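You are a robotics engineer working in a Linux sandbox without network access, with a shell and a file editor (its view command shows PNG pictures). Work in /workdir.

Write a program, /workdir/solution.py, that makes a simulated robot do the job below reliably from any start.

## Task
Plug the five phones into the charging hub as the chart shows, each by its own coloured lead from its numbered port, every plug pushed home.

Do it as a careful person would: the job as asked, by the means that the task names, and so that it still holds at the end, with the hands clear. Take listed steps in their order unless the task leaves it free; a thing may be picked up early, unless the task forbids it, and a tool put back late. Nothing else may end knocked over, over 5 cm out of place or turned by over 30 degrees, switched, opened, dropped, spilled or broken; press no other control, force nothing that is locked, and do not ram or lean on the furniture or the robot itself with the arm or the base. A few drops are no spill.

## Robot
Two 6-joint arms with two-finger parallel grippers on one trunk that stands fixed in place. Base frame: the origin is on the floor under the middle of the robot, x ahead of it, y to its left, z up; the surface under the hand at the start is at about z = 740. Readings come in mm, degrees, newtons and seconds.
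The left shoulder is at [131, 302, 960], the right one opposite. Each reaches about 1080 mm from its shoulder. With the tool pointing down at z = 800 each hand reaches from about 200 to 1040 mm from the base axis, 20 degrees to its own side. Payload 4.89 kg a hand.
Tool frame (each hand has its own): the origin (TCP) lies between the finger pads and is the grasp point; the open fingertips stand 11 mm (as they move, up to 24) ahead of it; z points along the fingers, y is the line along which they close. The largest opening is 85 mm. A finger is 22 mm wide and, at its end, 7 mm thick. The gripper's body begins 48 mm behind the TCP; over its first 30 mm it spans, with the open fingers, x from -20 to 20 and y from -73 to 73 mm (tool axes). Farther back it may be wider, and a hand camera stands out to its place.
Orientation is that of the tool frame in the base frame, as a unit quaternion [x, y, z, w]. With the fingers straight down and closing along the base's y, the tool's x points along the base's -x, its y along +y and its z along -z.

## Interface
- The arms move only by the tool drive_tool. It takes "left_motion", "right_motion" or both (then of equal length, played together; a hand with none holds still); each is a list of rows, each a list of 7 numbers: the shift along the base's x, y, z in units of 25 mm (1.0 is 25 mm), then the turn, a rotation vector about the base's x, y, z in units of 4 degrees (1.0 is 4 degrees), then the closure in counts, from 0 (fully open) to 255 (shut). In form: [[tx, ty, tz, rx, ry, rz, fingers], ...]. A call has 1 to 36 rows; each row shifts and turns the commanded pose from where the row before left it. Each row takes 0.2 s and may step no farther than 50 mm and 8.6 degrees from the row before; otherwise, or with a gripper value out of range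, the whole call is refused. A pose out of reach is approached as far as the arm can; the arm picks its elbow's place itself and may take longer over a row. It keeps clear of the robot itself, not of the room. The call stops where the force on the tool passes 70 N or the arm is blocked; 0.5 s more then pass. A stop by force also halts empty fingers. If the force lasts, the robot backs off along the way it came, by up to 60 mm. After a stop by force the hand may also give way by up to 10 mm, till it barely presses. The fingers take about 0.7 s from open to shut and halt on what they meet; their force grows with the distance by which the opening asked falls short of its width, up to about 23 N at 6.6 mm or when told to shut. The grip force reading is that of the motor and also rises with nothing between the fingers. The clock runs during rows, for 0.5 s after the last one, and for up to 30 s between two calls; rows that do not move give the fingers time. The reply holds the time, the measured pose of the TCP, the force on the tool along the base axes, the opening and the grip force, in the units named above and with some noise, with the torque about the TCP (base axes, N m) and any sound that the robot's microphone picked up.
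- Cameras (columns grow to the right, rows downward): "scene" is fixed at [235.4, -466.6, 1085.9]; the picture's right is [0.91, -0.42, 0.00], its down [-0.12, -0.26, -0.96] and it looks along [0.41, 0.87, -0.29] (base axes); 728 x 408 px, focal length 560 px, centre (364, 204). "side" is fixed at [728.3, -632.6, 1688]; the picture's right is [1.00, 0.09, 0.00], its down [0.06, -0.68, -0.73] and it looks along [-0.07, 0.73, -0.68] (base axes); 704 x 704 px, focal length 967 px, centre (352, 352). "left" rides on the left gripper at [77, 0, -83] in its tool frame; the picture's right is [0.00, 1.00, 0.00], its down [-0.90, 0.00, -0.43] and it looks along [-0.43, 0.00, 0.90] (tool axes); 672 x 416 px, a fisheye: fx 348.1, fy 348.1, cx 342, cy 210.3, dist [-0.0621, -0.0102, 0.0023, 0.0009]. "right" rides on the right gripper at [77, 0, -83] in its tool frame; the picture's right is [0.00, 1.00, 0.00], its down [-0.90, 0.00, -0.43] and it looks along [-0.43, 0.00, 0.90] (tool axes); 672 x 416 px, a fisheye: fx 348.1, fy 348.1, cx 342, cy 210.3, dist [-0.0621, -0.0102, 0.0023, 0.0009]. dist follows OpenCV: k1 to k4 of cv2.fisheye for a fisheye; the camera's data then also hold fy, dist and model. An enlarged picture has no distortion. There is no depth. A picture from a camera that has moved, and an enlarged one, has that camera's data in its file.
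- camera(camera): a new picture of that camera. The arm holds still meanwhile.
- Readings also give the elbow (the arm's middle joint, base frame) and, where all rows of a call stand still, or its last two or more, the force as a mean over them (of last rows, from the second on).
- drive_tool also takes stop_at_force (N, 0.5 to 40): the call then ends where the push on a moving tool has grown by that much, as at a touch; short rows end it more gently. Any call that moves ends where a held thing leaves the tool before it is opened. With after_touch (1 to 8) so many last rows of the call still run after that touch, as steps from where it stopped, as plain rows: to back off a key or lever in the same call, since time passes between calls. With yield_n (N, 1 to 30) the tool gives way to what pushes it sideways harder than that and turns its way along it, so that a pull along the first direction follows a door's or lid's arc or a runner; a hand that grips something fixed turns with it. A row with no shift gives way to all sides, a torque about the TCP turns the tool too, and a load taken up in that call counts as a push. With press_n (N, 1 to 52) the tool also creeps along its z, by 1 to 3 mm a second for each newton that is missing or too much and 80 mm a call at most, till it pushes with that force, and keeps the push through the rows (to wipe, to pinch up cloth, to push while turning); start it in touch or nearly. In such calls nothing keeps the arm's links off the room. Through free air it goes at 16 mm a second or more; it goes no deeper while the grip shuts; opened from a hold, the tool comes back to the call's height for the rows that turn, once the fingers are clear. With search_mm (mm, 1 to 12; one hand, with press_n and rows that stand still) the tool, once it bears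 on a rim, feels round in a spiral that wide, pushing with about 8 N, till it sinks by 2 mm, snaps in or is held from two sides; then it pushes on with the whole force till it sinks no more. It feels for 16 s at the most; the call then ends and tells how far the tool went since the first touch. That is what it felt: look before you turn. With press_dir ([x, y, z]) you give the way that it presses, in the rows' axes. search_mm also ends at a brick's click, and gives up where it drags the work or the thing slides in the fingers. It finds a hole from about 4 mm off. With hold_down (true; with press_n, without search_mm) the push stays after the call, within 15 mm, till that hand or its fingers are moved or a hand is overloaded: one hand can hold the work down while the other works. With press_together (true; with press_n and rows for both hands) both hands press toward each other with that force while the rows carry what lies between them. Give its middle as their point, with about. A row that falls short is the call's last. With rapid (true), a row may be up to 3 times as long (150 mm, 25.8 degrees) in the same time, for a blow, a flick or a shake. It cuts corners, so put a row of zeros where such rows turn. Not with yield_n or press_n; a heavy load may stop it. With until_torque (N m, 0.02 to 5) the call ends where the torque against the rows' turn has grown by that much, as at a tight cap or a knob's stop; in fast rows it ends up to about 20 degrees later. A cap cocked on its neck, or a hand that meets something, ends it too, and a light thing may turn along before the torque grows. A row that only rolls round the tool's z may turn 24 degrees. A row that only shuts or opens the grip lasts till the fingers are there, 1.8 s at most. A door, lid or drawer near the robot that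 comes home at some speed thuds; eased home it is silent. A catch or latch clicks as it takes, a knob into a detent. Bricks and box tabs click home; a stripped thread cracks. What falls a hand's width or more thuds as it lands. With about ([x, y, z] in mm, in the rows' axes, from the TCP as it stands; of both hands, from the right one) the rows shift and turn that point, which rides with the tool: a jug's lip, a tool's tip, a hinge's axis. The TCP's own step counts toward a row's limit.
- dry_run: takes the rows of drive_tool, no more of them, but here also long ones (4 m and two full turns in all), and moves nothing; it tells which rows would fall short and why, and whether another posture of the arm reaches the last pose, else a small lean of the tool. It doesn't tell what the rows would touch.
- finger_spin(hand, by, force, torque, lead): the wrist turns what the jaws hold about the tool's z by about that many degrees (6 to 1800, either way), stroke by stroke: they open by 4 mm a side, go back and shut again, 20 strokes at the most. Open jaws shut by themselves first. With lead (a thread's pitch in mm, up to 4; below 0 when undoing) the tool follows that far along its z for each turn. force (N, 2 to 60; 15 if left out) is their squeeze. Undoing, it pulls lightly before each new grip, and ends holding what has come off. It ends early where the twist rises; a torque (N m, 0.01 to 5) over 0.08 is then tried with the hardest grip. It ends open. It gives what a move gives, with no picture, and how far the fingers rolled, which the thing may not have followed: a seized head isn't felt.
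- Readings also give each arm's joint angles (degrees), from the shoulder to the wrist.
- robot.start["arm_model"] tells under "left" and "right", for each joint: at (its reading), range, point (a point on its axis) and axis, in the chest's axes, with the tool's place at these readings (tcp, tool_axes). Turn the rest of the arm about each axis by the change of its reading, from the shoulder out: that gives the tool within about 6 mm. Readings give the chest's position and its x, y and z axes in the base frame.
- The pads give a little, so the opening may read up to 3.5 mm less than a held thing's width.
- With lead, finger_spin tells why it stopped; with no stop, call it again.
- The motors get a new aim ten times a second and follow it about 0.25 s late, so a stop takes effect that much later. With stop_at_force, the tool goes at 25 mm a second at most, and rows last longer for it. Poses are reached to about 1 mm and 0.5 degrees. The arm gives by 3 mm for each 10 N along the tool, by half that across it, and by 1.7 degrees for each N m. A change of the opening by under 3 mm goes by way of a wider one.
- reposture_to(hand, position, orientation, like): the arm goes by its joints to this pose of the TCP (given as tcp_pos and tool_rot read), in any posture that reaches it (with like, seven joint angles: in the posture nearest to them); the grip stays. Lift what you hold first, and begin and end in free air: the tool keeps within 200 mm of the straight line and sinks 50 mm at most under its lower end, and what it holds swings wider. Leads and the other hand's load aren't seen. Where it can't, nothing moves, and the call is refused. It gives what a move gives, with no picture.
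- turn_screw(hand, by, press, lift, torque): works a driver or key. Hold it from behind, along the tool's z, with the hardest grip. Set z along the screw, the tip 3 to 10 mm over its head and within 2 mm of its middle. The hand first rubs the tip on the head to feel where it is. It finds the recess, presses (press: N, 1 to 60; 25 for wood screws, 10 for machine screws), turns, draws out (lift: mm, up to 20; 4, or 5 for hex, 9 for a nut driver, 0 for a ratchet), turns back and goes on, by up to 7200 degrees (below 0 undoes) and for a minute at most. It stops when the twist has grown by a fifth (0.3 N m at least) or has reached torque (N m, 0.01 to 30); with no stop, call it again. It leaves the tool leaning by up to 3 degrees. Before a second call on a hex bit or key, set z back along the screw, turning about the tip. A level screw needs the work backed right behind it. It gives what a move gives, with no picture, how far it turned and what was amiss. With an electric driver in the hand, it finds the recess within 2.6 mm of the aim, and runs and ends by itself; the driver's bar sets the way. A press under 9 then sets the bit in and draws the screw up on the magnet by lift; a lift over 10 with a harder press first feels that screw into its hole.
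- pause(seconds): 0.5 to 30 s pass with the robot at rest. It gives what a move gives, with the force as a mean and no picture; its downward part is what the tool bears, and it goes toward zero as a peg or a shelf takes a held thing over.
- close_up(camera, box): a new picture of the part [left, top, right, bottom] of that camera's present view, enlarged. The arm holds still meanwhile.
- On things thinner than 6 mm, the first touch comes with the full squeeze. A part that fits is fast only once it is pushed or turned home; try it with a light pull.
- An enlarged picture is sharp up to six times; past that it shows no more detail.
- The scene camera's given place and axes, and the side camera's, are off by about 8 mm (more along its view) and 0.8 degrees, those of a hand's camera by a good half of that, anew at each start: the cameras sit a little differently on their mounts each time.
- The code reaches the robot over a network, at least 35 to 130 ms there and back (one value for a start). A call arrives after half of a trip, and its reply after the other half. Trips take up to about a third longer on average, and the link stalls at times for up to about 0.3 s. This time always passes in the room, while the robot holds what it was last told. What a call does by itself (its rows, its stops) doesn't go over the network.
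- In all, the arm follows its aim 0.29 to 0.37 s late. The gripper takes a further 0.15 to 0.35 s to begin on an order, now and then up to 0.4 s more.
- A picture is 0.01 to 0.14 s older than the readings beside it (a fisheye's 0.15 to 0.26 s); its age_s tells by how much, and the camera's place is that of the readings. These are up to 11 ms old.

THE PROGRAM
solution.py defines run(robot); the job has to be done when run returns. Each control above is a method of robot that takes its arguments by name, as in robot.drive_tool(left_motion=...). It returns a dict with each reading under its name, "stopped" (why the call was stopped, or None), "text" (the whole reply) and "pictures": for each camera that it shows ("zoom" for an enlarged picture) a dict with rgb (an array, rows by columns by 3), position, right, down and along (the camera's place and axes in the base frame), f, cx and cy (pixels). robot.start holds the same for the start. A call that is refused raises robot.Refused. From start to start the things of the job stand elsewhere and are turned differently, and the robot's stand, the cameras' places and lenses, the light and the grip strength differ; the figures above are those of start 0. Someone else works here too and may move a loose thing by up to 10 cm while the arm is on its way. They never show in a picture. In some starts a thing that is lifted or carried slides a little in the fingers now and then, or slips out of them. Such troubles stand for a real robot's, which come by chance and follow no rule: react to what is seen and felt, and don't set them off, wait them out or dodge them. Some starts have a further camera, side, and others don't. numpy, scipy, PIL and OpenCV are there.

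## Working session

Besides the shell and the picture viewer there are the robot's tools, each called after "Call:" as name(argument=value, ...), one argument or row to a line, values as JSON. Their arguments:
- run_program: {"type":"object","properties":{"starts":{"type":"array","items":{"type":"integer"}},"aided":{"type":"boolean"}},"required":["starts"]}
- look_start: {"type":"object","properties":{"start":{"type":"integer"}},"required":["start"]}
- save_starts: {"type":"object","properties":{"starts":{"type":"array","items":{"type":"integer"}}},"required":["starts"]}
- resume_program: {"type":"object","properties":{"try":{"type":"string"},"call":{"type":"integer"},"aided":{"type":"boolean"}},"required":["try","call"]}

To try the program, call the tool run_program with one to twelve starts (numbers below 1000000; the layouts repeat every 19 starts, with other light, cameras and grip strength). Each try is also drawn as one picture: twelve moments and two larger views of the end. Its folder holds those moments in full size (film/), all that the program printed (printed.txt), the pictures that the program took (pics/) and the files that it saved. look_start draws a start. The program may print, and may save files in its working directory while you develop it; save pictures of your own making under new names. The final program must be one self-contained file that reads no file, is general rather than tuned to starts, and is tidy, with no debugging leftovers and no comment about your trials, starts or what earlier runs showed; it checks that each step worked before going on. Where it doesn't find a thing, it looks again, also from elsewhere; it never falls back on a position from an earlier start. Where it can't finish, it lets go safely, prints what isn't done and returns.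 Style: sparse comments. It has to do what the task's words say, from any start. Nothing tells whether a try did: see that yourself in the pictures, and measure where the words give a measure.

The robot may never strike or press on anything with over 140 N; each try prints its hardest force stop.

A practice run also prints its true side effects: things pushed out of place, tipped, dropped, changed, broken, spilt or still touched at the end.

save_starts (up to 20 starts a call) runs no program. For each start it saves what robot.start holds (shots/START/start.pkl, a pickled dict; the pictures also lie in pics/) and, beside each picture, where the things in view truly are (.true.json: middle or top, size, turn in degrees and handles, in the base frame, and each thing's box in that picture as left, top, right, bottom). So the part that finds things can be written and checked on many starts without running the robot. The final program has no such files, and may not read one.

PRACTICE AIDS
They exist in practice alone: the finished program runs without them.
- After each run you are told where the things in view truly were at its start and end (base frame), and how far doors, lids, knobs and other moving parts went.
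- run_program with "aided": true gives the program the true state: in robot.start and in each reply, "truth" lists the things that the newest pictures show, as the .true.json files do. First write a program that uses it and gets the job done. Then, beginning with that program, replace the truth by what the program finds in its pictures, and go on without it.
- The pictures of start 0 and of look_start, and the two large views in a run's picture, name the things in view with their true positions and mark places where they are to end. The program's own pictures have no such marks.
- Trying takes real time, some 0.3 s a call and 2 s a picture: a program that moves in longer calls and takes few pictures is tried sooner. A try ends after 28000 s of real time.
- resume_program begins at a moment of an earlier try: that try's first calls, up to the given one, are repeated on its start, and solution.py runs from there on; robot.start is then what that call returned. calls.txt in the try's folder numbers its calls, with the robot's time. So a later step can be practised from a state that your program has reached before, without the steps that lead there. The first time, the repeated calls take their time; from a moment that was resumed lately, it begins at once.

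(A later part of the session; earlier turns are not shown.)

View /workdir/v/a.png

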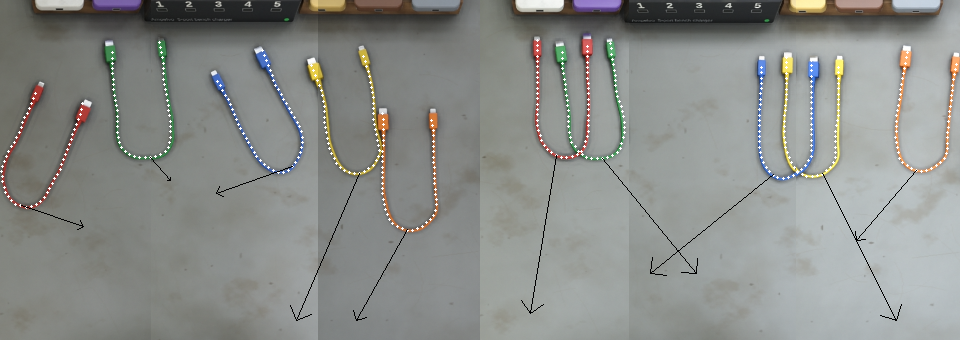

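```bash
cd /workdir; ls; wc -l src/* ; cat src/1_head.py src/2_station.py
```

```text
base.py
build.sh
cal_t.py
dev_tail.py
ed.py
exp.py
geo.py
lib.py
m0.npy
mont.py
mos.py
nv.py
nv.sh
pics
plug_t.py
replay.py
runs
shots
solution.py
src
start0
t1.py
t2.py
t3.py
t4.py
t5.py
t6.py
t_drag.py
t_station.py
v
  276 src/1_head.py
  140 src/2_station.py
  292 src/3_plugs.py
  467 src/4_job.py
 1175 total
"""Plug five phones into the charging hub as its chart shows.

Once the hub is found, all places are in its frame: the origin is on the table under the
middle port, x points into the hub, y to the left and z up (mm, degrees).
"""
import math
from collections import Counter
from dataclasses import dataclass, replace
from functools import cached_property
from itertools import product

import cv2
import numpy as np
from scipy.ndimage import map_coordinates
from scipy.optimize import least_squares, linear_sum_assignment
from scipy.spatial.transform import Rotation

X, Y, Z = np.eye(3)
POINTING_DOWN = np.diag([-1., 1., -1.])
ROUGH_TABLE = 740.
REACH = (285., 900.)
MAX_YAW = 135.
FINGER_LENGTH = 24.
FINGER_HALF = 11.

PORT_HEIGHT = 36.
PORT_PITCH = 40.
SLOT_PITCH = 80.
HUB_HEIGHT = 53.
PHONE_TOP = 42.
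CARRY_HEIGHT = 58.
STAND_OFF = 9.
PUSH = 15.

CABLE = 3.6
CABLE_LENGTH = 340.
BODY_HALF = 12.
BOOT_END = 23.
TRACE_STEP = 8.
HUES = {'red': (-20, 10), 'orange': (10, 35), 'yellow': (35, 75), 'green': (100, 170), 'blue': (200, 240)}
LABEL = {colour: k + 1 for k, colour in enumerate(HUES)}


@dataclass(frozen=True)
class Kind:
    name: str
    width: float
    height: float
    shell: float
    socket: tuple


WIDE = Kind('wide', 16., 8., 9., (13.1, 5.5))
NARROW = Kind('narrow', 12.4, 7.2, 6.5, (9.3, 3.5))


class GiveUp(Exception):
    pass


def vec(*values):
    return np.array(values, float)


def norm(v):
    return np.linalg.norm(v, axis=-1)


def wrap(angle):
    return (angle + 180) % 360 - 180


def turned(angles):
    """Axes (ahead, left, up) for a heading, a nose-up pitch and a roll."""
    yaw, pitch, roll = angles
    return Rotation.from_euler('ZYX', [yaw, -pitch, roll], degrees=True).as_matrix()


def angles_of(axes):
    return Rotation.from_matrix(axes).as_euler('ZYX', degrees=True) * [1, -1, 1]


def heading(yaw):
    return vec(math.cos(math.radians(yaw)), math.sin(math.radians(yaw)), 0)


def lattice(corner, column_step, row_step, columns, rows):
    return corner + np.arange(columns)[None, :, None] * column_step + np.arange(rows)[:, None, None] * row_step


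def lookup(image, uv, method=cv2.INTER_LINEAR):
    uv = uv.astype(np.float32)
    return cv2.remap(image, uv[..., 0], uv[..., 1], method)


def box_image(width, height, step, columns, rows):
    x = np.abs(np.arange(columns) - (columns - 1) / 2)
    y = np.abs(np.arange(rows) - (rows - 1) / 2)
    return np.outer(np.clip(height / 2 / step - y + .5, 0, 1), np.clip(width / 2 / step - x + .5, 0, 1))


def hue_labels(rgb, saturation=.3):
    h, s, v = cv2.split(cv2.cvtColor(rgb / 255, cv2.COLOR_RGB2HSV))
    h = (h + 60) % 360 - 60
    labels = np.zeros(h.shape, np.uint8)
    for colour, (low, high) in HUES.items():
        labels[(h >= low) & (h < high) & (s > saturation) & (s * v > .05)] = LABEL[colour]
    return cv2.medianBlur(labels, 3)


class View:
    """One picture with its camera, corrected by the hand's calibration."""

    def __init__(self, picture, hand):
        self.rgb = picture['rgb'].astype(np.float32) * hand.balance
        self.f, self.centre = picture['f'], vec(picture['cx'], picture['cy'])
        self.dist = picture.get('dist')
        axes = np.array([picture['right'], picture['down'], picture['along']], float).T
        self.given_axes = hand.frame.T @ Rotation.from_matrix(axes).as_matrix()
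        self.given_place = (picture['position'] - hand.origin) @ hand.frame
        self.station = hand.station
        self.remount(hand.mount)

    def remount(self, mount):
        self.place = self.given_place + self.given_axes @ mount[:3]
        self.axes = self.given_axes @ Rotation.from_rotvec(mount[3:], degrees=True).as_matrix()

    def project(self, points):
        q = (points - self.place) @ self.axes
        if self.dist is None:
            return q[..., :2] / np.maximum(q[..., 2:], 1e-3) * self.f + self.centre
        return fisheye(q, self.dist) * self.f + self.centre

    def ray(self, uv):
        xy = (uv - self.centre) / self.f
        return np.concatenate([xy, np.ones_like(xy[..., :1])], -1) @ self.axes.T

    def at_height(self, uv, z):
        ray = self.ray(uv)
        return self.place + ray * ((z - self.place[2]) / np.minimum(ray[..., 2:], -1e-3))

    def sees(self, points, margin=0):
        uv = self.project(points)
        return np.all((uv >= margin) & (uv <= vec(*self.rgb.shape[1::-1]) - 1 - margin), -1)

    def sample(self, points):
        return lookup(self.rgb, self.project(points))

    def unmasked(self):
        self.station = (0, 0)
        return self

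    @cached_property
    def labels(self):
        """The lead colour at each pixel; 0 on the table, the hub and the racks."""
        labels = hue_labels(cv2.GaussianBlur(self.rgb, (0, 0), .7))
        v, u = np.nonzero(labels)
        for z in (0, PHONE_TOP):
            x, y, _ = self.at_height(np.stack([u, v], -1), z).T
            hidden = (x > 2 - 3 * (z > 0)) & (y > self.station[0]) & (y < self.station[1])
            labels[v[hidden], u[hidden]] = 0
        return labels


def fisheye(q, dist):
    r = np.hypot(q[..., 0], q[..., 1]) + 1e-9
    t = np.minimum(np.arctan2(r, q[..., 2]), 1.6)
    return q[..., :2] * (t * np.polyval([*dist[::-1], 1], t * t) / r)[..., None]


class Hand:
    """One arm with its camera. Axes and angles are those of turned(), fingers down at zero."""

    def __init__(self, robot, side):
        self.robot, self.side = robot, side
        self.origin, self.frame = ROUGH_TABLE * Z, np.eye(3)
        self.mount, self.balance = np.zeros(6), np.ones(3, np.float32)
        self.station = (0, 0)
        self.closure = 0
        self.heard = ''
        self.take(robot.start)
        self.aim, self.angles = self.p.copy(), angles_of(self.axes)
        self.lens = robot.start['pictures'][side]
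        view = View(self.lens, self)
        self.eye, self.eye_axes = (view.place - self.p) @ self.axes, self.axes.T @ view.axes
        self.foot = np.add(robot.start['arm_model'][side]['point'][0], robot.start['chest position'])

    def take(self, reply):
        self.reply = reply
        self.p = (reply[self.side + '_tcp_pos'] - self.origin) @ self.frame
        self.axes = self.frame.T @ Rotation.from_quat(reply[self.side + '_tool_rot']).as_matrix() @ POINTING_DOWN
        self.force = np.array(reply[self.side + '_wrist_force']) @ self.frame
        self.width = reply[self.side + '_width']
        self.heard += ' '.join(line for line in reply['text'].splitlines() if line.startswith('heard'))

    def shift_frame(self, origin, yaw):
        axes = turned((yaw, 0, 0))
        self.aim, self.angles = (self.aim - origin) @ axes, self.angles - [yaw, 0, 0]
        self.origin, self.frame = self.origin + self.frame @ origin, self.frame @ axes
        self.take(self.reply)

    def reachable(self, p):
        out = (p - (self.foot - self.origin) @ self.frame) * [1, 1, 0]
        distance = norm(out)[..., None]
        return p + out * (np.clip(distance, *REACH) / distance - 1)

    def drive(self, rows, **options):
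        for k in range(0, len(rows), 36):
            self.take(self.robot.drive_tool(**{self.side + '_motion': rows[k:k + 36]}, **options))
            if self.reply['stopped']:
                return False
        return True

    def move(self, *poses, step=45., rest=0, **options):
        """Go through (place, angles) poses; None keeps the angles. False if the move was cut short."""
        rows = []
        for p, angles in poses:
            start = np.r_[self.aim, self.angles]
            goal = np.r_[p, self.angles if angles is None else angles]
            count = max(1, math.ceil(1.5 * max(norm((goal - start)[:3]) / step, norm((goal - start)[3:]) / 7.5)))
            for t in np.arange(1, count + 1) / count:
                pose = start + (goal - start) * t * t * (3 - 2 * t)
                turn = Rotation.from_matrix(turned(pose[3:]) @ turned(self.angles).T).as_rotvec(degrees=True)
                rows.append([*(self.frame @ (pose[:3] - self.aim) / 25), *(self.frame @ turn / 4), self.closure])
                self.aim, self.angles = pose[:3], pose[3:]
        done = self.drive(rows + [[0] * 6 + [self.closure]] * rest, **options)
        if not done or norm(self.p - self.aim) > 9:
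            self.aim, self.angles = self.p.copy(), angles_of(self.axes)
            return False
        return True

    def settle(self, goal, tolerance, tries=6):
        """Correct the aim till the measured place is within the tolerance of each axis."""
        for _ in range(tries):
            if np.all(np.abs(goal - self.p) <= tolerance):
                return
            self.move((self.aim + .6 * (goal - self.p), None))

    def open_to(self, width):
        self.closure = int(np.clip(round((85.2 - width) * 3), 0, 255))
        self.drive([[0] * 6 + [self.closure]])

    def travel(self, p, angles, level=95., rest=0):
        """Go to a pose with the fingertips above everything on the table."""
        p = self.reachable(p)
        level += FINGER_LENGTH
        poses = [(p, angles)]
        if norm((p - self.aim)[:2]) > 8 or norm(self.angles - angles) > 8:
            if p[2] < level:
                poses.insert(0, (vec(*p[:2], level), angles))
            if self.aim[2] < level - 1:
                poses.insert(0, (vec(*self.aim[:2], level), None))
        return self.move(*poses, rest=rest)

    def place_eye(self, place, angles, level=60.):
        self.travel(place - turned(angles) @ self.eye, angles, level, rest=2)

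    def face(self, target, angles, distance):
        self.place_eye(target - distance * turned(angles) @ self.eye_axes[:, 2], angles)

    def enlarge(self, box):
        reply = self.robot.close_up(camera=self.side, box=[int(round(b)) for b in box])
        return View(reply['pictures']['zoom'], self)

    def look_at(self, target, radius):
        """An enlarged picture of what lies within the radius of the target."""
        lens = self.lens
        q = ((target - self.p) @ self.axes - self.eye) @ self.eye_axes - self.mount[:3]
        rows, columns = lens['rgb'].shape[:2]
        half = np.clip(lens['f'] * math.atan(radius / norm(q)), 50, rows / 2)
        middle = fisheye(q, lens['dist']) * lens['f'] + [lens['cx'], lens['cy']]
        middle = np.clip(middle, half, [columns - half, rows - half])
        return self.enlarge([*(middle - half), *(middle + half)])

    def look_wide(self):
        return View(self.robot.camera(camera=self.side)['pictures'][self.side], self)


def find_hub(view):
    """The hub's number tiles in a wide picture: match, place of the middle port, heading."""
    step, size = 2., 131
    template = np.zeros((size, size))
    for k in range(-2, 3):
        tile = box_image(28, 28, step, size, size) - .45 * box_image(12, 18, step, size, size)
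        template += np.roll(tile, int(k * PORT_PITCH / step), 1)
    template = cv2.GaussianBlur(template[53:78, 11:120].astype(np.float32), (0, 0), 1)
    best = (0, None, 0)
    for yaw in range(-30, 31, 2):
        axes = turned((yaw, 0, 0))
        corner = vec(*view.place[:2], HUB_HEIGHT) + axes @ vec(0, -600, 0)
        points = lattice(corner, step * axes[:, 1], step * axes[:, 0], 600, 330)
        image = view.sample(points).min(2)
        contrast = cv2.matchTemplate(image, template, cv2.TM_CCOEFF) / (template.var() * template.size)
        match = cv2.matchTemplate(image, template, cv2.TM_CCOEFF_NORMED) * np.clip(contrast / 70, 0, 1)
        row, column = np.unravel_index(match.argmax(), match.shape)
        if match[row, column] > best[0]:
            best = (match[row, column], (points[row + 12, column + 54] - 17 * axes[:, 0]) * [1, 1, 0], yaw)
    return best


def find_socket(view, guess, kind, reach, side=Y):
    """The light rim of a socket near a guess in the front plane: its middle and how well it matches."""
    step = .1
    width, height = kind.socket
    size = int((width + 3) / step) | 1, int((height + 3) / step) | 1
    outer, inner, core = (box_image(width + d, height + d, step, *size) for d in (1.4, 0, -1.8))
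    template = (outer - inner) / (outer - inner).sum() - (inner - core) / (inner - core).sum()
    n = int(reach / step)
    corner = guess - step * (side * (size[0] // 2 + n) + Z * (size[1] // 2 + n))
    points = lattice(corner, step * side, step * Z, size[0] + 2 * n, size[1] + 2 * n)
    image = np.log(view.sample(points).min(2) + 20)
    match = cv2.GaussianBlur(cv2.matchTemplate(image, template.astype(np.float32), cv2.TM_CCORR), (0, 0), 1)
    row, column = np.add(np.unravel_index(match[1:-1, 1:-1].argmax(), (2 * n - 1, 2 * n - 1)), 1)
    place = guess + step * (side * (column - n + peak(*match[row, column - 1:column + 2]))
                            + Z * (row - n + peak(*match[row - 1:row + 2, column])))
    patch = image[row:row + size[1], column:column + size[0]]
    y, x = np.abs(np.indices(patch.shape) - (vec(*patch.shape)[:, None, None] - 1) / 2) * step
    rim, hole = outer - inner > .5, inner - core > .5
    ends, lower, left = x - width / 2 > y - height / 2, *(np.indices(patch.shape) < vec(*patch.shape)[:, None, None] / 2)
    contrast = min(np.median(patch[rim & part]) - np.median(patch[hole & part])
                   for part in (ends & left, ends & ~left, ~ends & lower, ~ends & ~lower))
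    return place, contrast if view.sees(place, 15) else 0


def peak(before, top, after):
    return np.clip((after - before) / (2 * (2 * top - before - after) + 1e-9), -1, 1)


def hub_ports(pose):
    return pose[:3] + np.arange(2, -3, -1)[:, None] * PORT_PITCH * heading(pose[3] + 90)


def calibrate(hand):
    """Find the hub's ports from several sides; that also tells how the camera sits on the hand."""
    guess = vec(0, 0, PORT_HEIGHT, 0, *hand.mount)
    spread = vec(10, 10, 10, 3, 6, 6, 6, .6, .6, .6)
    state, seen = guess, []

    def errors(x):
        out = [(x - guess) / spread]
        for view, index, uv in seen:
            view.remount(x[4:])
            ports = hub_ports(x)[index]
            out.append(((view.project(ports) - uv) * norm(ports - view.place)[:, None] / view.f).ravel() / .2)
        return np.concatenate(out)

    looks = [(0, 35, 290), (0, 52, 235), (32, 40, 235), (20, 12, 235), (0, 0, 225), (-20, 12, 235), (-32, 40, 235)]
    for yaw, pitch, distance in looks:
        hand.face(state[:3], (yaw, pitch, 0), distance)
        view = hand.look_at(state[:3], 108)
        found = [find_socket(view, port, WIDE, 9 if len(seen) > 1 else 16, heading(state[3] + 90))
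                 for port in hub_ports(state)]
        index = [k for k, (_, contrast) in enumerate(found) if contrast > .12]
        if len(index) >= 3:
            seen.append((view, index, view.project(np.array([found[k][0] for k in index]))))
            fit = least_squares(errors, state, loss='soft_l1', f_scale=2)
            state, hand.mount = fit.x, fit.x[4:]
    if len(seen) < 5 or np.median(np.abs(fit.fun[10:])) > 2:
        return False
    hand.shift_frame(state[:3] - PORT_HEIGHT * Z, state[3])
    return True


def find_phones(hand):
    """The socket and the colour of each phone in the racks beside the hub."""
    phones = []
    for sign in (1, -1):
        middle = vec(0, sign * 3 * SLOT_PITCH, PORT_HEIGHT)
        hand.face(middle, (0, 25, 0), 270)
        view = hand.look_at(middle, 118)
        for slot in (2, 3, 4):
            place, contrast = find_socket(view, vec(0, sign * slot * SLOT_PITCH, PORT_HEIGHT), NARROW, 9)
            if contrast > .12:
                place = view.at_height(view.project(place), PORT_HEIGHT)
                front = lattice(place + vec(0, -22, -2), Y, Z, 45, 5)[:, np.abs(np.arange(-22, 23)) > 8]
                phones.append((place, np.median(view.sample(front), (0, 1))))
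    return phones


def read_chart(view):
    """The chart's table, from port 1 down: the lead's colour and the phone's colour patch."""
    up = vec(math.sin(math.radians(15)), 0, math.cos(math.radians(15)))
    image = view.sample(lattice(vec(180, 300, 70) + 330 * up, -Y, -up, 600, 400))
    labels = hue_labels(image)
    choices = []
    for colour in HUES:
        mask = cv2.morphologyEx(np.uint8(labels == LABEL[colour]), cv2.MORPH_OPEN, np.ones((7, 13)))
        _, _, stats, middles = cv2.connectedComponentsWithStats(mask)
        choices.append([m for (_, _, w, h, area), m in zip(stats[1:], middles[1:])
                        if 1.4 < w / h < 3.5 and 150 < area < 800])
    best = (2.5, None, None)
    for patches in map(np.array, product(*choices)):
        order = np.argsort(patches[:, 1])
        slope, first = np.polyfit(np.arange(5), patches[order], 1)
        error = norm(first + np.arange(5)[:, None] * slope - patches[order]).max()
        if error < best[0] and 15 < slope[1] < 36 and abs(slope[0]) < 8:
            best = (error, order, patches[order])
    _, order, patches = best
    if order is None:
        return None
    pitch = (patches[-1, 1] - patches[0, 1]) / 4
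    paper = np.percentile(image[int(patches[0, 1]):int(patches[-1, 1]), int(patches[0, 0]):][:, :int(6 * pitch)], 70, (0, 1))
    spots = patches + [6.05 * pitch, 0]
    colours = [np.median(cv2.getRectSubPix(image, (7, 7), tuple(spot)), (0, 1)) for spot in spots]
    return [(list(HUES)[k], colour / paper * paper.mean()) for k, colour in zip(order, colours)]


def match_colours(wanted, seen):
    """For each wanted colour the index of the one seen that is most like it."""
    def features(colours):
        logs = np.log(np.array(colours) + 8)
        brightness = logs.mean(1, keepdims=True)
        tint = logs - brightness
        return np.hstack([tint - tint.mean(0), .7 * (brightness - brightness.mean())])
    cost = norm(features(wanted)[:, None] - features(seen)[None]) ** 2
    return linear_sum_assignment(cost)[1]
```

```bash
cd /workdir; cat src/3_plugs.py
```

```text
@dataclass
class Plug:
    colour: str
    kind: Kind
    place: np.ndarray
    axes: np.ndarray
    score: float = 0.
    gripped: bool = False

    def moved(self, shift, turn):
        return replace(self, place=self.place + self.axes @ shift, axes=self.axes @ turn)

    def relative_to(self, hand):
        return replace(self, place=(self.place - hand.p) @ hand.axes, axes=hand.axes.T @ self.axes)

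    def carried_by(self, hand):
        return replace(self, place=hand.p + hand.axes @ self.place, axes=hand.axes @ self.axes)

    def world(self, points):
        return self.place + points @ self.axes.T

    @property
    def yaw(self):
        return math.degrees(math.atan2(self.axes[1, 0], self.axes[0, 0]))

    @property
    def tip(self):
        return self.world((BODY_HALF + self.kind.shell) * X)


def plug_solids(kind):
    """Corner points of a plug's rounded body and of the cone behind it."""
    radius = 1.8
    octant = np.array([(i, j, 4 - i - j) for i in range(5) for j in range(5 - i)], float)
    corner = vec(BODY_HALF, kind.width / 2, kind.height / 2) - radius + radius * octant / norm(octant)[:, None]
    body = np.vstack([corner * signs for signs in product((1, -1), repeat=3)])
    ring = np.array([heading(a)[[2, 0, 1]] for a in range(0, 360, 20)])
    return body, np.vstack([3.2 * ring - BODY_HALF * X, 2.3 * ring - BOOT_END * X])


SOLIDS = {kind: plug_solids(kind) for kind in (WIDE, NARROW)}


def outline(view, plug):
    """Points of the plug's own frame that lie on its outline in the view, and their outward normals there."""
    scale = view.f / norm(plug.place - view.place)
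    parts = []
    for solid in SOLIDS[plug.kind]:
        uv = view.project(plug.world(solid)).astype(np.float32)
        hull = cv2.convexHull(uv, returnPoints=False).ravel()
        hull = np.r_[hull, hull[0]]
        edges = np.diff(uv[hull], axis=0)
        normals = edges[:, ::-1] * [1, -1] / (norm(edges)[:, None] + 1e-9)
        ends = np.r_[0, np.cumsum(norm(edges))]
        along = np.arange(0, ends[-1], .7 * scale)
        points = np.stack([np.interp(along, ends, column) for column in solid[hull].T], -1)
        parts.append((points, normals[np.searchsorted(ends, along, 'right') - 1], uv[hull[:-1]], normals))
    kept = []
    for (points, normals, _, _), (_, _, corners, sides) in (parts, parts[::-1]):
        outside = ((view.project(plug.world(points))[:, None] - corners) * sides).sum(-1).max(1) > .6 * scale
        keep = outside & (points[:, 0] > 1 - BOOT_END)
        if plug.gripped:  # the pads mirror the colour of its sides
            keep &= (points[:, 0] < 1.5 - BODY_HALF) | (np.abs(points[:, 1]) < plug.kind.width / 2 - 2.2)
        kept.append((points[keep], normals[keep]))
    return (np.vstack(part) for part in zip(*kept))


def find_edges(view, plug, reach):
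    """Where the plug's colour ends near its outline: points, normals, pixels, and how many points were in view."""
    points, normals = outline(view, plug)
    uv = view.project(plug.world(points))
    scale = view.f / norm(plug.place - view.place)
    n = int(reach * scale) + 2
    beyond = int(.8 * scale) + 1
    steps = np.arange(-n, n + beyond + 1)
    labels = lookup(view.labels, uv[:, None] + steps[:, None] * normals[:, None], cv2.INTER_NEAREST)
    own = labels == LABEL[plug.colour]
    other = (labels > 0) & ~own
    ends = own[:, :2 * n] & ~own[:, 1:2 * n + 1] & (labels[:, beyond + 1:] == 0)
    nearest = np.where(ends, np.abs(steps[:2 * n] + .5), np.inf).argmin(1)
    found = ends.any(1)
    hidden = ~found & other[:, n:n + beyond + 1].any(1)
    points, normals = points[found], normals[found]
    uv = uv[found] + (steps[nearest[found], None] + .5) * normals
    if len(uv):
        hue = np.radians(np.mean(HUES[plug.colour]) - vec(0, 120, 240))
        across = np.linspace(-1, 1, 13) * max(2.5, .3 * scale)
        chroma = lookup(view.rgb, uv[:, None] + across[:, None] * normals[:, None]) @ np.cos(hue)
        level = (chroma - chroma[:, -1:]) / np.maximum(chroma[:, :1] - chroma[:, -1:], 1)
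        uv = uv + (2 * np.clip(level, 0, 1).mean(1, keepdims=True) - 1) * across[-1] * normals
    return points, normals, uv, len(found) - .7 * hidden.sum()


def fit_plug(views, plug, spread=(9, 9, 9, 40, 30, 30), reaches=(5, 4, 3, 2, 1.4, 1, .7)):
    """Fit the plug's outline to the views; spread is how far (mm, degrees; its own axes) it may lie from the guess."""
    def posed(x):
        return plug.moved(x[:3], Rotation.from_rotvec(x[3:], degrees=True).as_matrix())

    def errors(x):
        at = posed(x)
        return np.concatenate([((view.project(at.world(points)) - uv) * normals).sum(1)
                               * norm(at.place - view.place) / view.f for view, points, normals, uv, _ in edges])

    x, prior = np.zeros(6), (.5 / np.array(spread)) ** 2
    for reach in reaches:
        edges = [(view, *find_edges(view, posed(x), reach)) for view in views]
        for _ in range(2):
            error = errors(x)
            slopes = np.stack([(errors(x + d) - error) * 100 for d in np.eye(6) / 100], 1)
            weighted = slopes.T / (1 + (error / (reach / 4)) ** 2)
            x = x - np.linalg.solve(weighted @ slopes + np.diag(prior), weighted @ error + prior * x)
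    fitted = posed(x)
    blur = max(.3, 1.8 * norm(fitted.place - views[0].place) / views[0].f)
    fitted.score = np.exp(-(errors(x) / blur) ** 2).sum() / max(1, sum(edge[-1] for edge in edges))
    return fitted


class Map:
    """The lead colours on a patch of the table, one cell a millimetre."""

    def __init__(self, views, low, size):
        self.corner = vec(*low[:2])
        points = lattice(vec(*self.corner, 4), X, Y, *size)
        self.labels = np.max([lookup(view.labels, view.project(points), cv2.INTER_NEAREST) for view in views], 0)

    def at(self, image, points):
        cells = (points[..., :2] - self.corner).reshape(-1, 2)
        return map_coordinates(image, cells.T[::-1], order=1).reshape(points.shape[:-1])

    def own(self, colour):
        return np.float32(self.labels == LABEL[colour])

    def others(self, colour):
        mask = np.uint8((self.labels > 0) & (self.labels != LABEL[colour]))
        return np.float32(cv2.morphologyEx(mask, cv2.MORPH_OPEN, np.ones((2, 2))))

    def room(self, colour):
        """The distance from each cell to the nearest other lead."""
        return np.minimum(cv2.distanceTransform(np.uint8(1 - self.others(colour)), cv2.DIST_L2, 3), 99)


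def spot_plugs(table, colour):
    """Plug-shaped patches of a colour as rough plugs, the likeliest first."""
    own = table.own(colour)
    maybe = np.maximum(own, .55 * table.others(colour))
    body = np.array(list(product(range(-10, 11, 2), range(-4, 5, 2))))
    boot = np.array(list(product(range(-24, -13, 2), (-1, 0, 1))))
    ring = np.array([*product((15, 17, 19), range(-6, 7, 2)), *product(range(-10, 11, 4), (-12, 12)),
                     *product((-19, -17, -15), (-7, -5.5, 5.5, 7))])
    shifts = np.array(list(product(range(-8, 9, 2), repeat=2)))
    turns = np.array([turned((yaw, 0, 0)) for yaw in range(-180, 180, 10)])
    blurred = cv2.GaussianBlur(own, (0, 0), 4)
    found = []
    while blurred.max() > .45 and len(found) < 8:
        cell = cv2.minMaxLoc(blurred)[3]
        cv2.circle(blurred, cell, 13, 0, -1)

        def cover(image, points):
            uv = cell + shifts[:, None, None] + np.einsum('aij,pj->api', turns[:, :2, :2], points)
            return lookup(image, uv.reshape(-1, len(points), 2)).mean(1)

        score = cover(maybe, body) * (.6 + .4 * cover(maybe, boot)) - 1.2 * cover(own, ring)
        shift, turn = divmod(score.argmax(), len(turns))
        found.append(Plug(colour, WIDE, vec(*(table.corner + cell + shifts[shift]), 4), turns[turn], score.max()))
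    plugs = []
    for plug in sorted(found, key=lambda p: -p.score):
        if plug.score > .5 and all(norm(plug.place - other.place) > 19 for other in plugs):
            plugs.append(plug)
    return plugs


def breadth(table, plug):
    strip = plug.world(lattice(vec(-8, -11, 0), X, Y, 17, 23))
    return np.percentile(table.at(table.own(plug.colour), strip).sum(0), 65)


def trace_cable(table, plug):
    """Follow a lead from this plug to its other one: points along it, and how well they lie on it."""
    worth = np.maximum(np.minimum(1, 1.4 * cv2.GaussianBlur(table.own(plug.colour), (0, 0), 1.5)),
                       .4 * table.others(plug.colour))
    turns = np.radians(np.arange(-54, 55, 9))
    yaws = np.radians(plug.yaw + vec(180, 0))
    paths, scores = np.tile(plug.place[:2], (2, 1, 1)), np.zeros(2)
    for _ in range(round((CABLE_LENGTH + 2 * BOOT_END) / TRACE_STEP)):
        parent = np.repeat(np.arange(len(paths)), len(turns))
        yaws = (yaws[:, None] + turns).ravel()
        step = TRACE_STEP * np.c_[np.cos(yaws), np.sin(yaws)]
        ends = paths[parent, -1] + step
        again = (norm(paths[parent, :-1] - ends[:, None]) < .6 * TRACE_STEP).any(1)
        gain = (table.at(worth, ends) + table.at(worth, ends - step / 2)) / 2 - .6 * again
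        scores = (scores[:, None] - .5 * turns ** 2).ravel() + gain
        order = np.argsort(-scores)
        first = np.unique(np.round(np.c_[ends / 2.5, 2 * yaws][order]), axis=0, return_index=True)[1]
        keep = order[np.sort(first)[:150]]
        paths, yaws, scores = np.hstack([paths[parent[keep]], ends[keep, None]]), yaws[keep], scores[keep]
    return paths[0], scores[0] / paths.shape[1]


def locate_plug(views, rough, kinds):
    """The full pose of a plug near a rough one, from several close views."""
    def sketch(z):
        place = views[0].at_height(views[0].project(rough.place), z)
        patch = lattice(place - vec(8, 8, 0), X, Y, 17, 17)
        own = [lookup(view.labels, view.project(patch), cv2.INTER_NEAREST) == LABEL[rough.colour] for view in views]
        return np.min(own, 0).mean() - z / 400, place

    table = Map(views[:1], rough.place - 70, (140, 140))
    near = [p for p in spot_plugs(table, rough.colour) if norm(p.place - rough.place) < 30]
    if not near:
        return None
    rough = min(near, key=lambda p: norm(p.place - rough.place))
    place = max(map(sketch, range(4, 44, 4)), key=lambda s: s[0])[1]
    best = None
    for flip, roll in ((0, 0), (0, 90), (0, 40), (0, -40), (180, 0), (180, 90)):
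        for kind in kinds:
            plug = fit_plug(views, Plug(rough.colour, kind, place, rough.axes @ turned((flip, 0, roll))))
            if best is None or plug.score > best.score:
                best = plug
        if best.score > .8:
            break
    if best.axes[2, 2] < 0:
        best.axes = best.axes * [1, -1, -1]
    return best if best.score > .45 else None


def lead_points(views, middle, radius=75):
    """Points on the leads near a place, from several close views: x, y, height of the top, label."""
    steps = np.arange(-radius, radius, 1.5)
    heights = np.arange(-4, 50, 1.5)
    cells = np.stack(np.meshgrid(middle[0] + steps, middle[1] + steps, indexing='ij'), -1).reshape(-1, 2)
    points = np.c_[cells, np.zeros(len(cells))][:, None] + heights[:, None] * Z
    labels, depths, seen = [], [], []
    for view in views:
        uv = view.project(points)
        depth = cv2.distanceTransform(view.labels, cv2.DIST_L2, 3) * norm(middle - view.place) / view.f
        labels.append(lookup(view.labels, uv, cv2.INTER_NEAREST))
        depths.append(lookup(depth, uv))
        seen.append(view.sees(points))
    labels, seen = np.array(labels), np.array(seen)
    depth = np.where(seen, depths, 9).min(0)
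    found = []
    for label in LABEL.values():
        votes = (labels == label).sum(0)
        weight = ((votes >= 2) & (depth > .9)) * np.minimum(depth, 4) ** 2 * np.where(votes == len(views), 1, .15)
        filled = weight.sum(1) > 1.2
        weight = weight[filled]
        half = np.clip(depth[filled][np.arange(len(weight)), weight.argmax(1)], CABLE / 2, 4)
        z = np.maximum(weight @ heights / weight.sum(1), half)
        found.append(np.c_[cells[filled], z + half, np.full(len(z), label)])
    return np.vstack(found)


@dataclass
class Grip:
    place: np.ndarray
    angles: tuple
    opening: float


def finger_floor(points, firm, place, yaw, opening):
    """How low open fingers can come at a place, and how many hanging cable points they would brush."""
    x, y = np.abs((points[:, :2] - place[:2]) @ turned((yaw, 0, 0))[:2, :2]).T
    out = y - opening / 2
    underside = np.select([out < 9, out < 19, out < 31, out < 48], [0, 9, 33, 48], 999)
    beside = x < FINGER_HALF + 1.5
    brushed = beside & ~firm & (out > 4) & (points[:, 2] > 11)
    top = points[:, 2] - underside
    top = np.where(brushed, np.minimum(top, CABLE * (out < 9)), top)
    return top[beside].max(initial=0), np.sum(brushed & (points[:, 2] > underside))


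def plan_grip(plug, points, fixed):
    """The best way to take a plug from among the leads and the fixed things around it, if there is one."""
    yaw, pitch, roll = angles_of(plug.axes)
    x, y = ((points[:, :2] - plug.place[:2]) @ turned((yaw, 0, 0))[:2, :2]).T
    cos, sin = np.abs(heading(roll)[:2])
    across, tall = plug.kind.width * cos + plug.kind.height * sin, plug.kind.width * sin + plug.kind.height * cos
    itself = (points[:, 3] == LABEL[plug.colour]) & (np.abs(x) < 30) & (np.abs(y) < np.where(x > -16, across / 2 + 4, 6))
    around = np.vstack([points[~itself, :3], fixed])
    firm = np.arange(len(around)) >= np.sum(~itself)
    grips = []
    for shift, gap in product((-1.5, -4, -6.5), (5, 3.5, 2.3)):
        place = plug.world(shift * X)
        floor, brushed = finger_floor(around, firm, place, yaw, across + 2 * gap)
        floor = max(min(floor, CABLE + .2) if floor < CABLE + 1.2 else floor, place[2] - tall / 2 - 3)
        depth = place[2] + tall / 2 - floor
        if depth >= 2.8:
            cost = -.15 * shift + .5 * max(0, 7 - depth) - .25 * gap + min(2, brushed / 15)
            grips.append((cost, Grip(vec(*place[:2], floor), (yaw, np.clip(pitch, -8, 12), 0), across + 2 * gap)))
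    return min(grips, key=lambda grip: grip[0], default=(0, None))[1]
```

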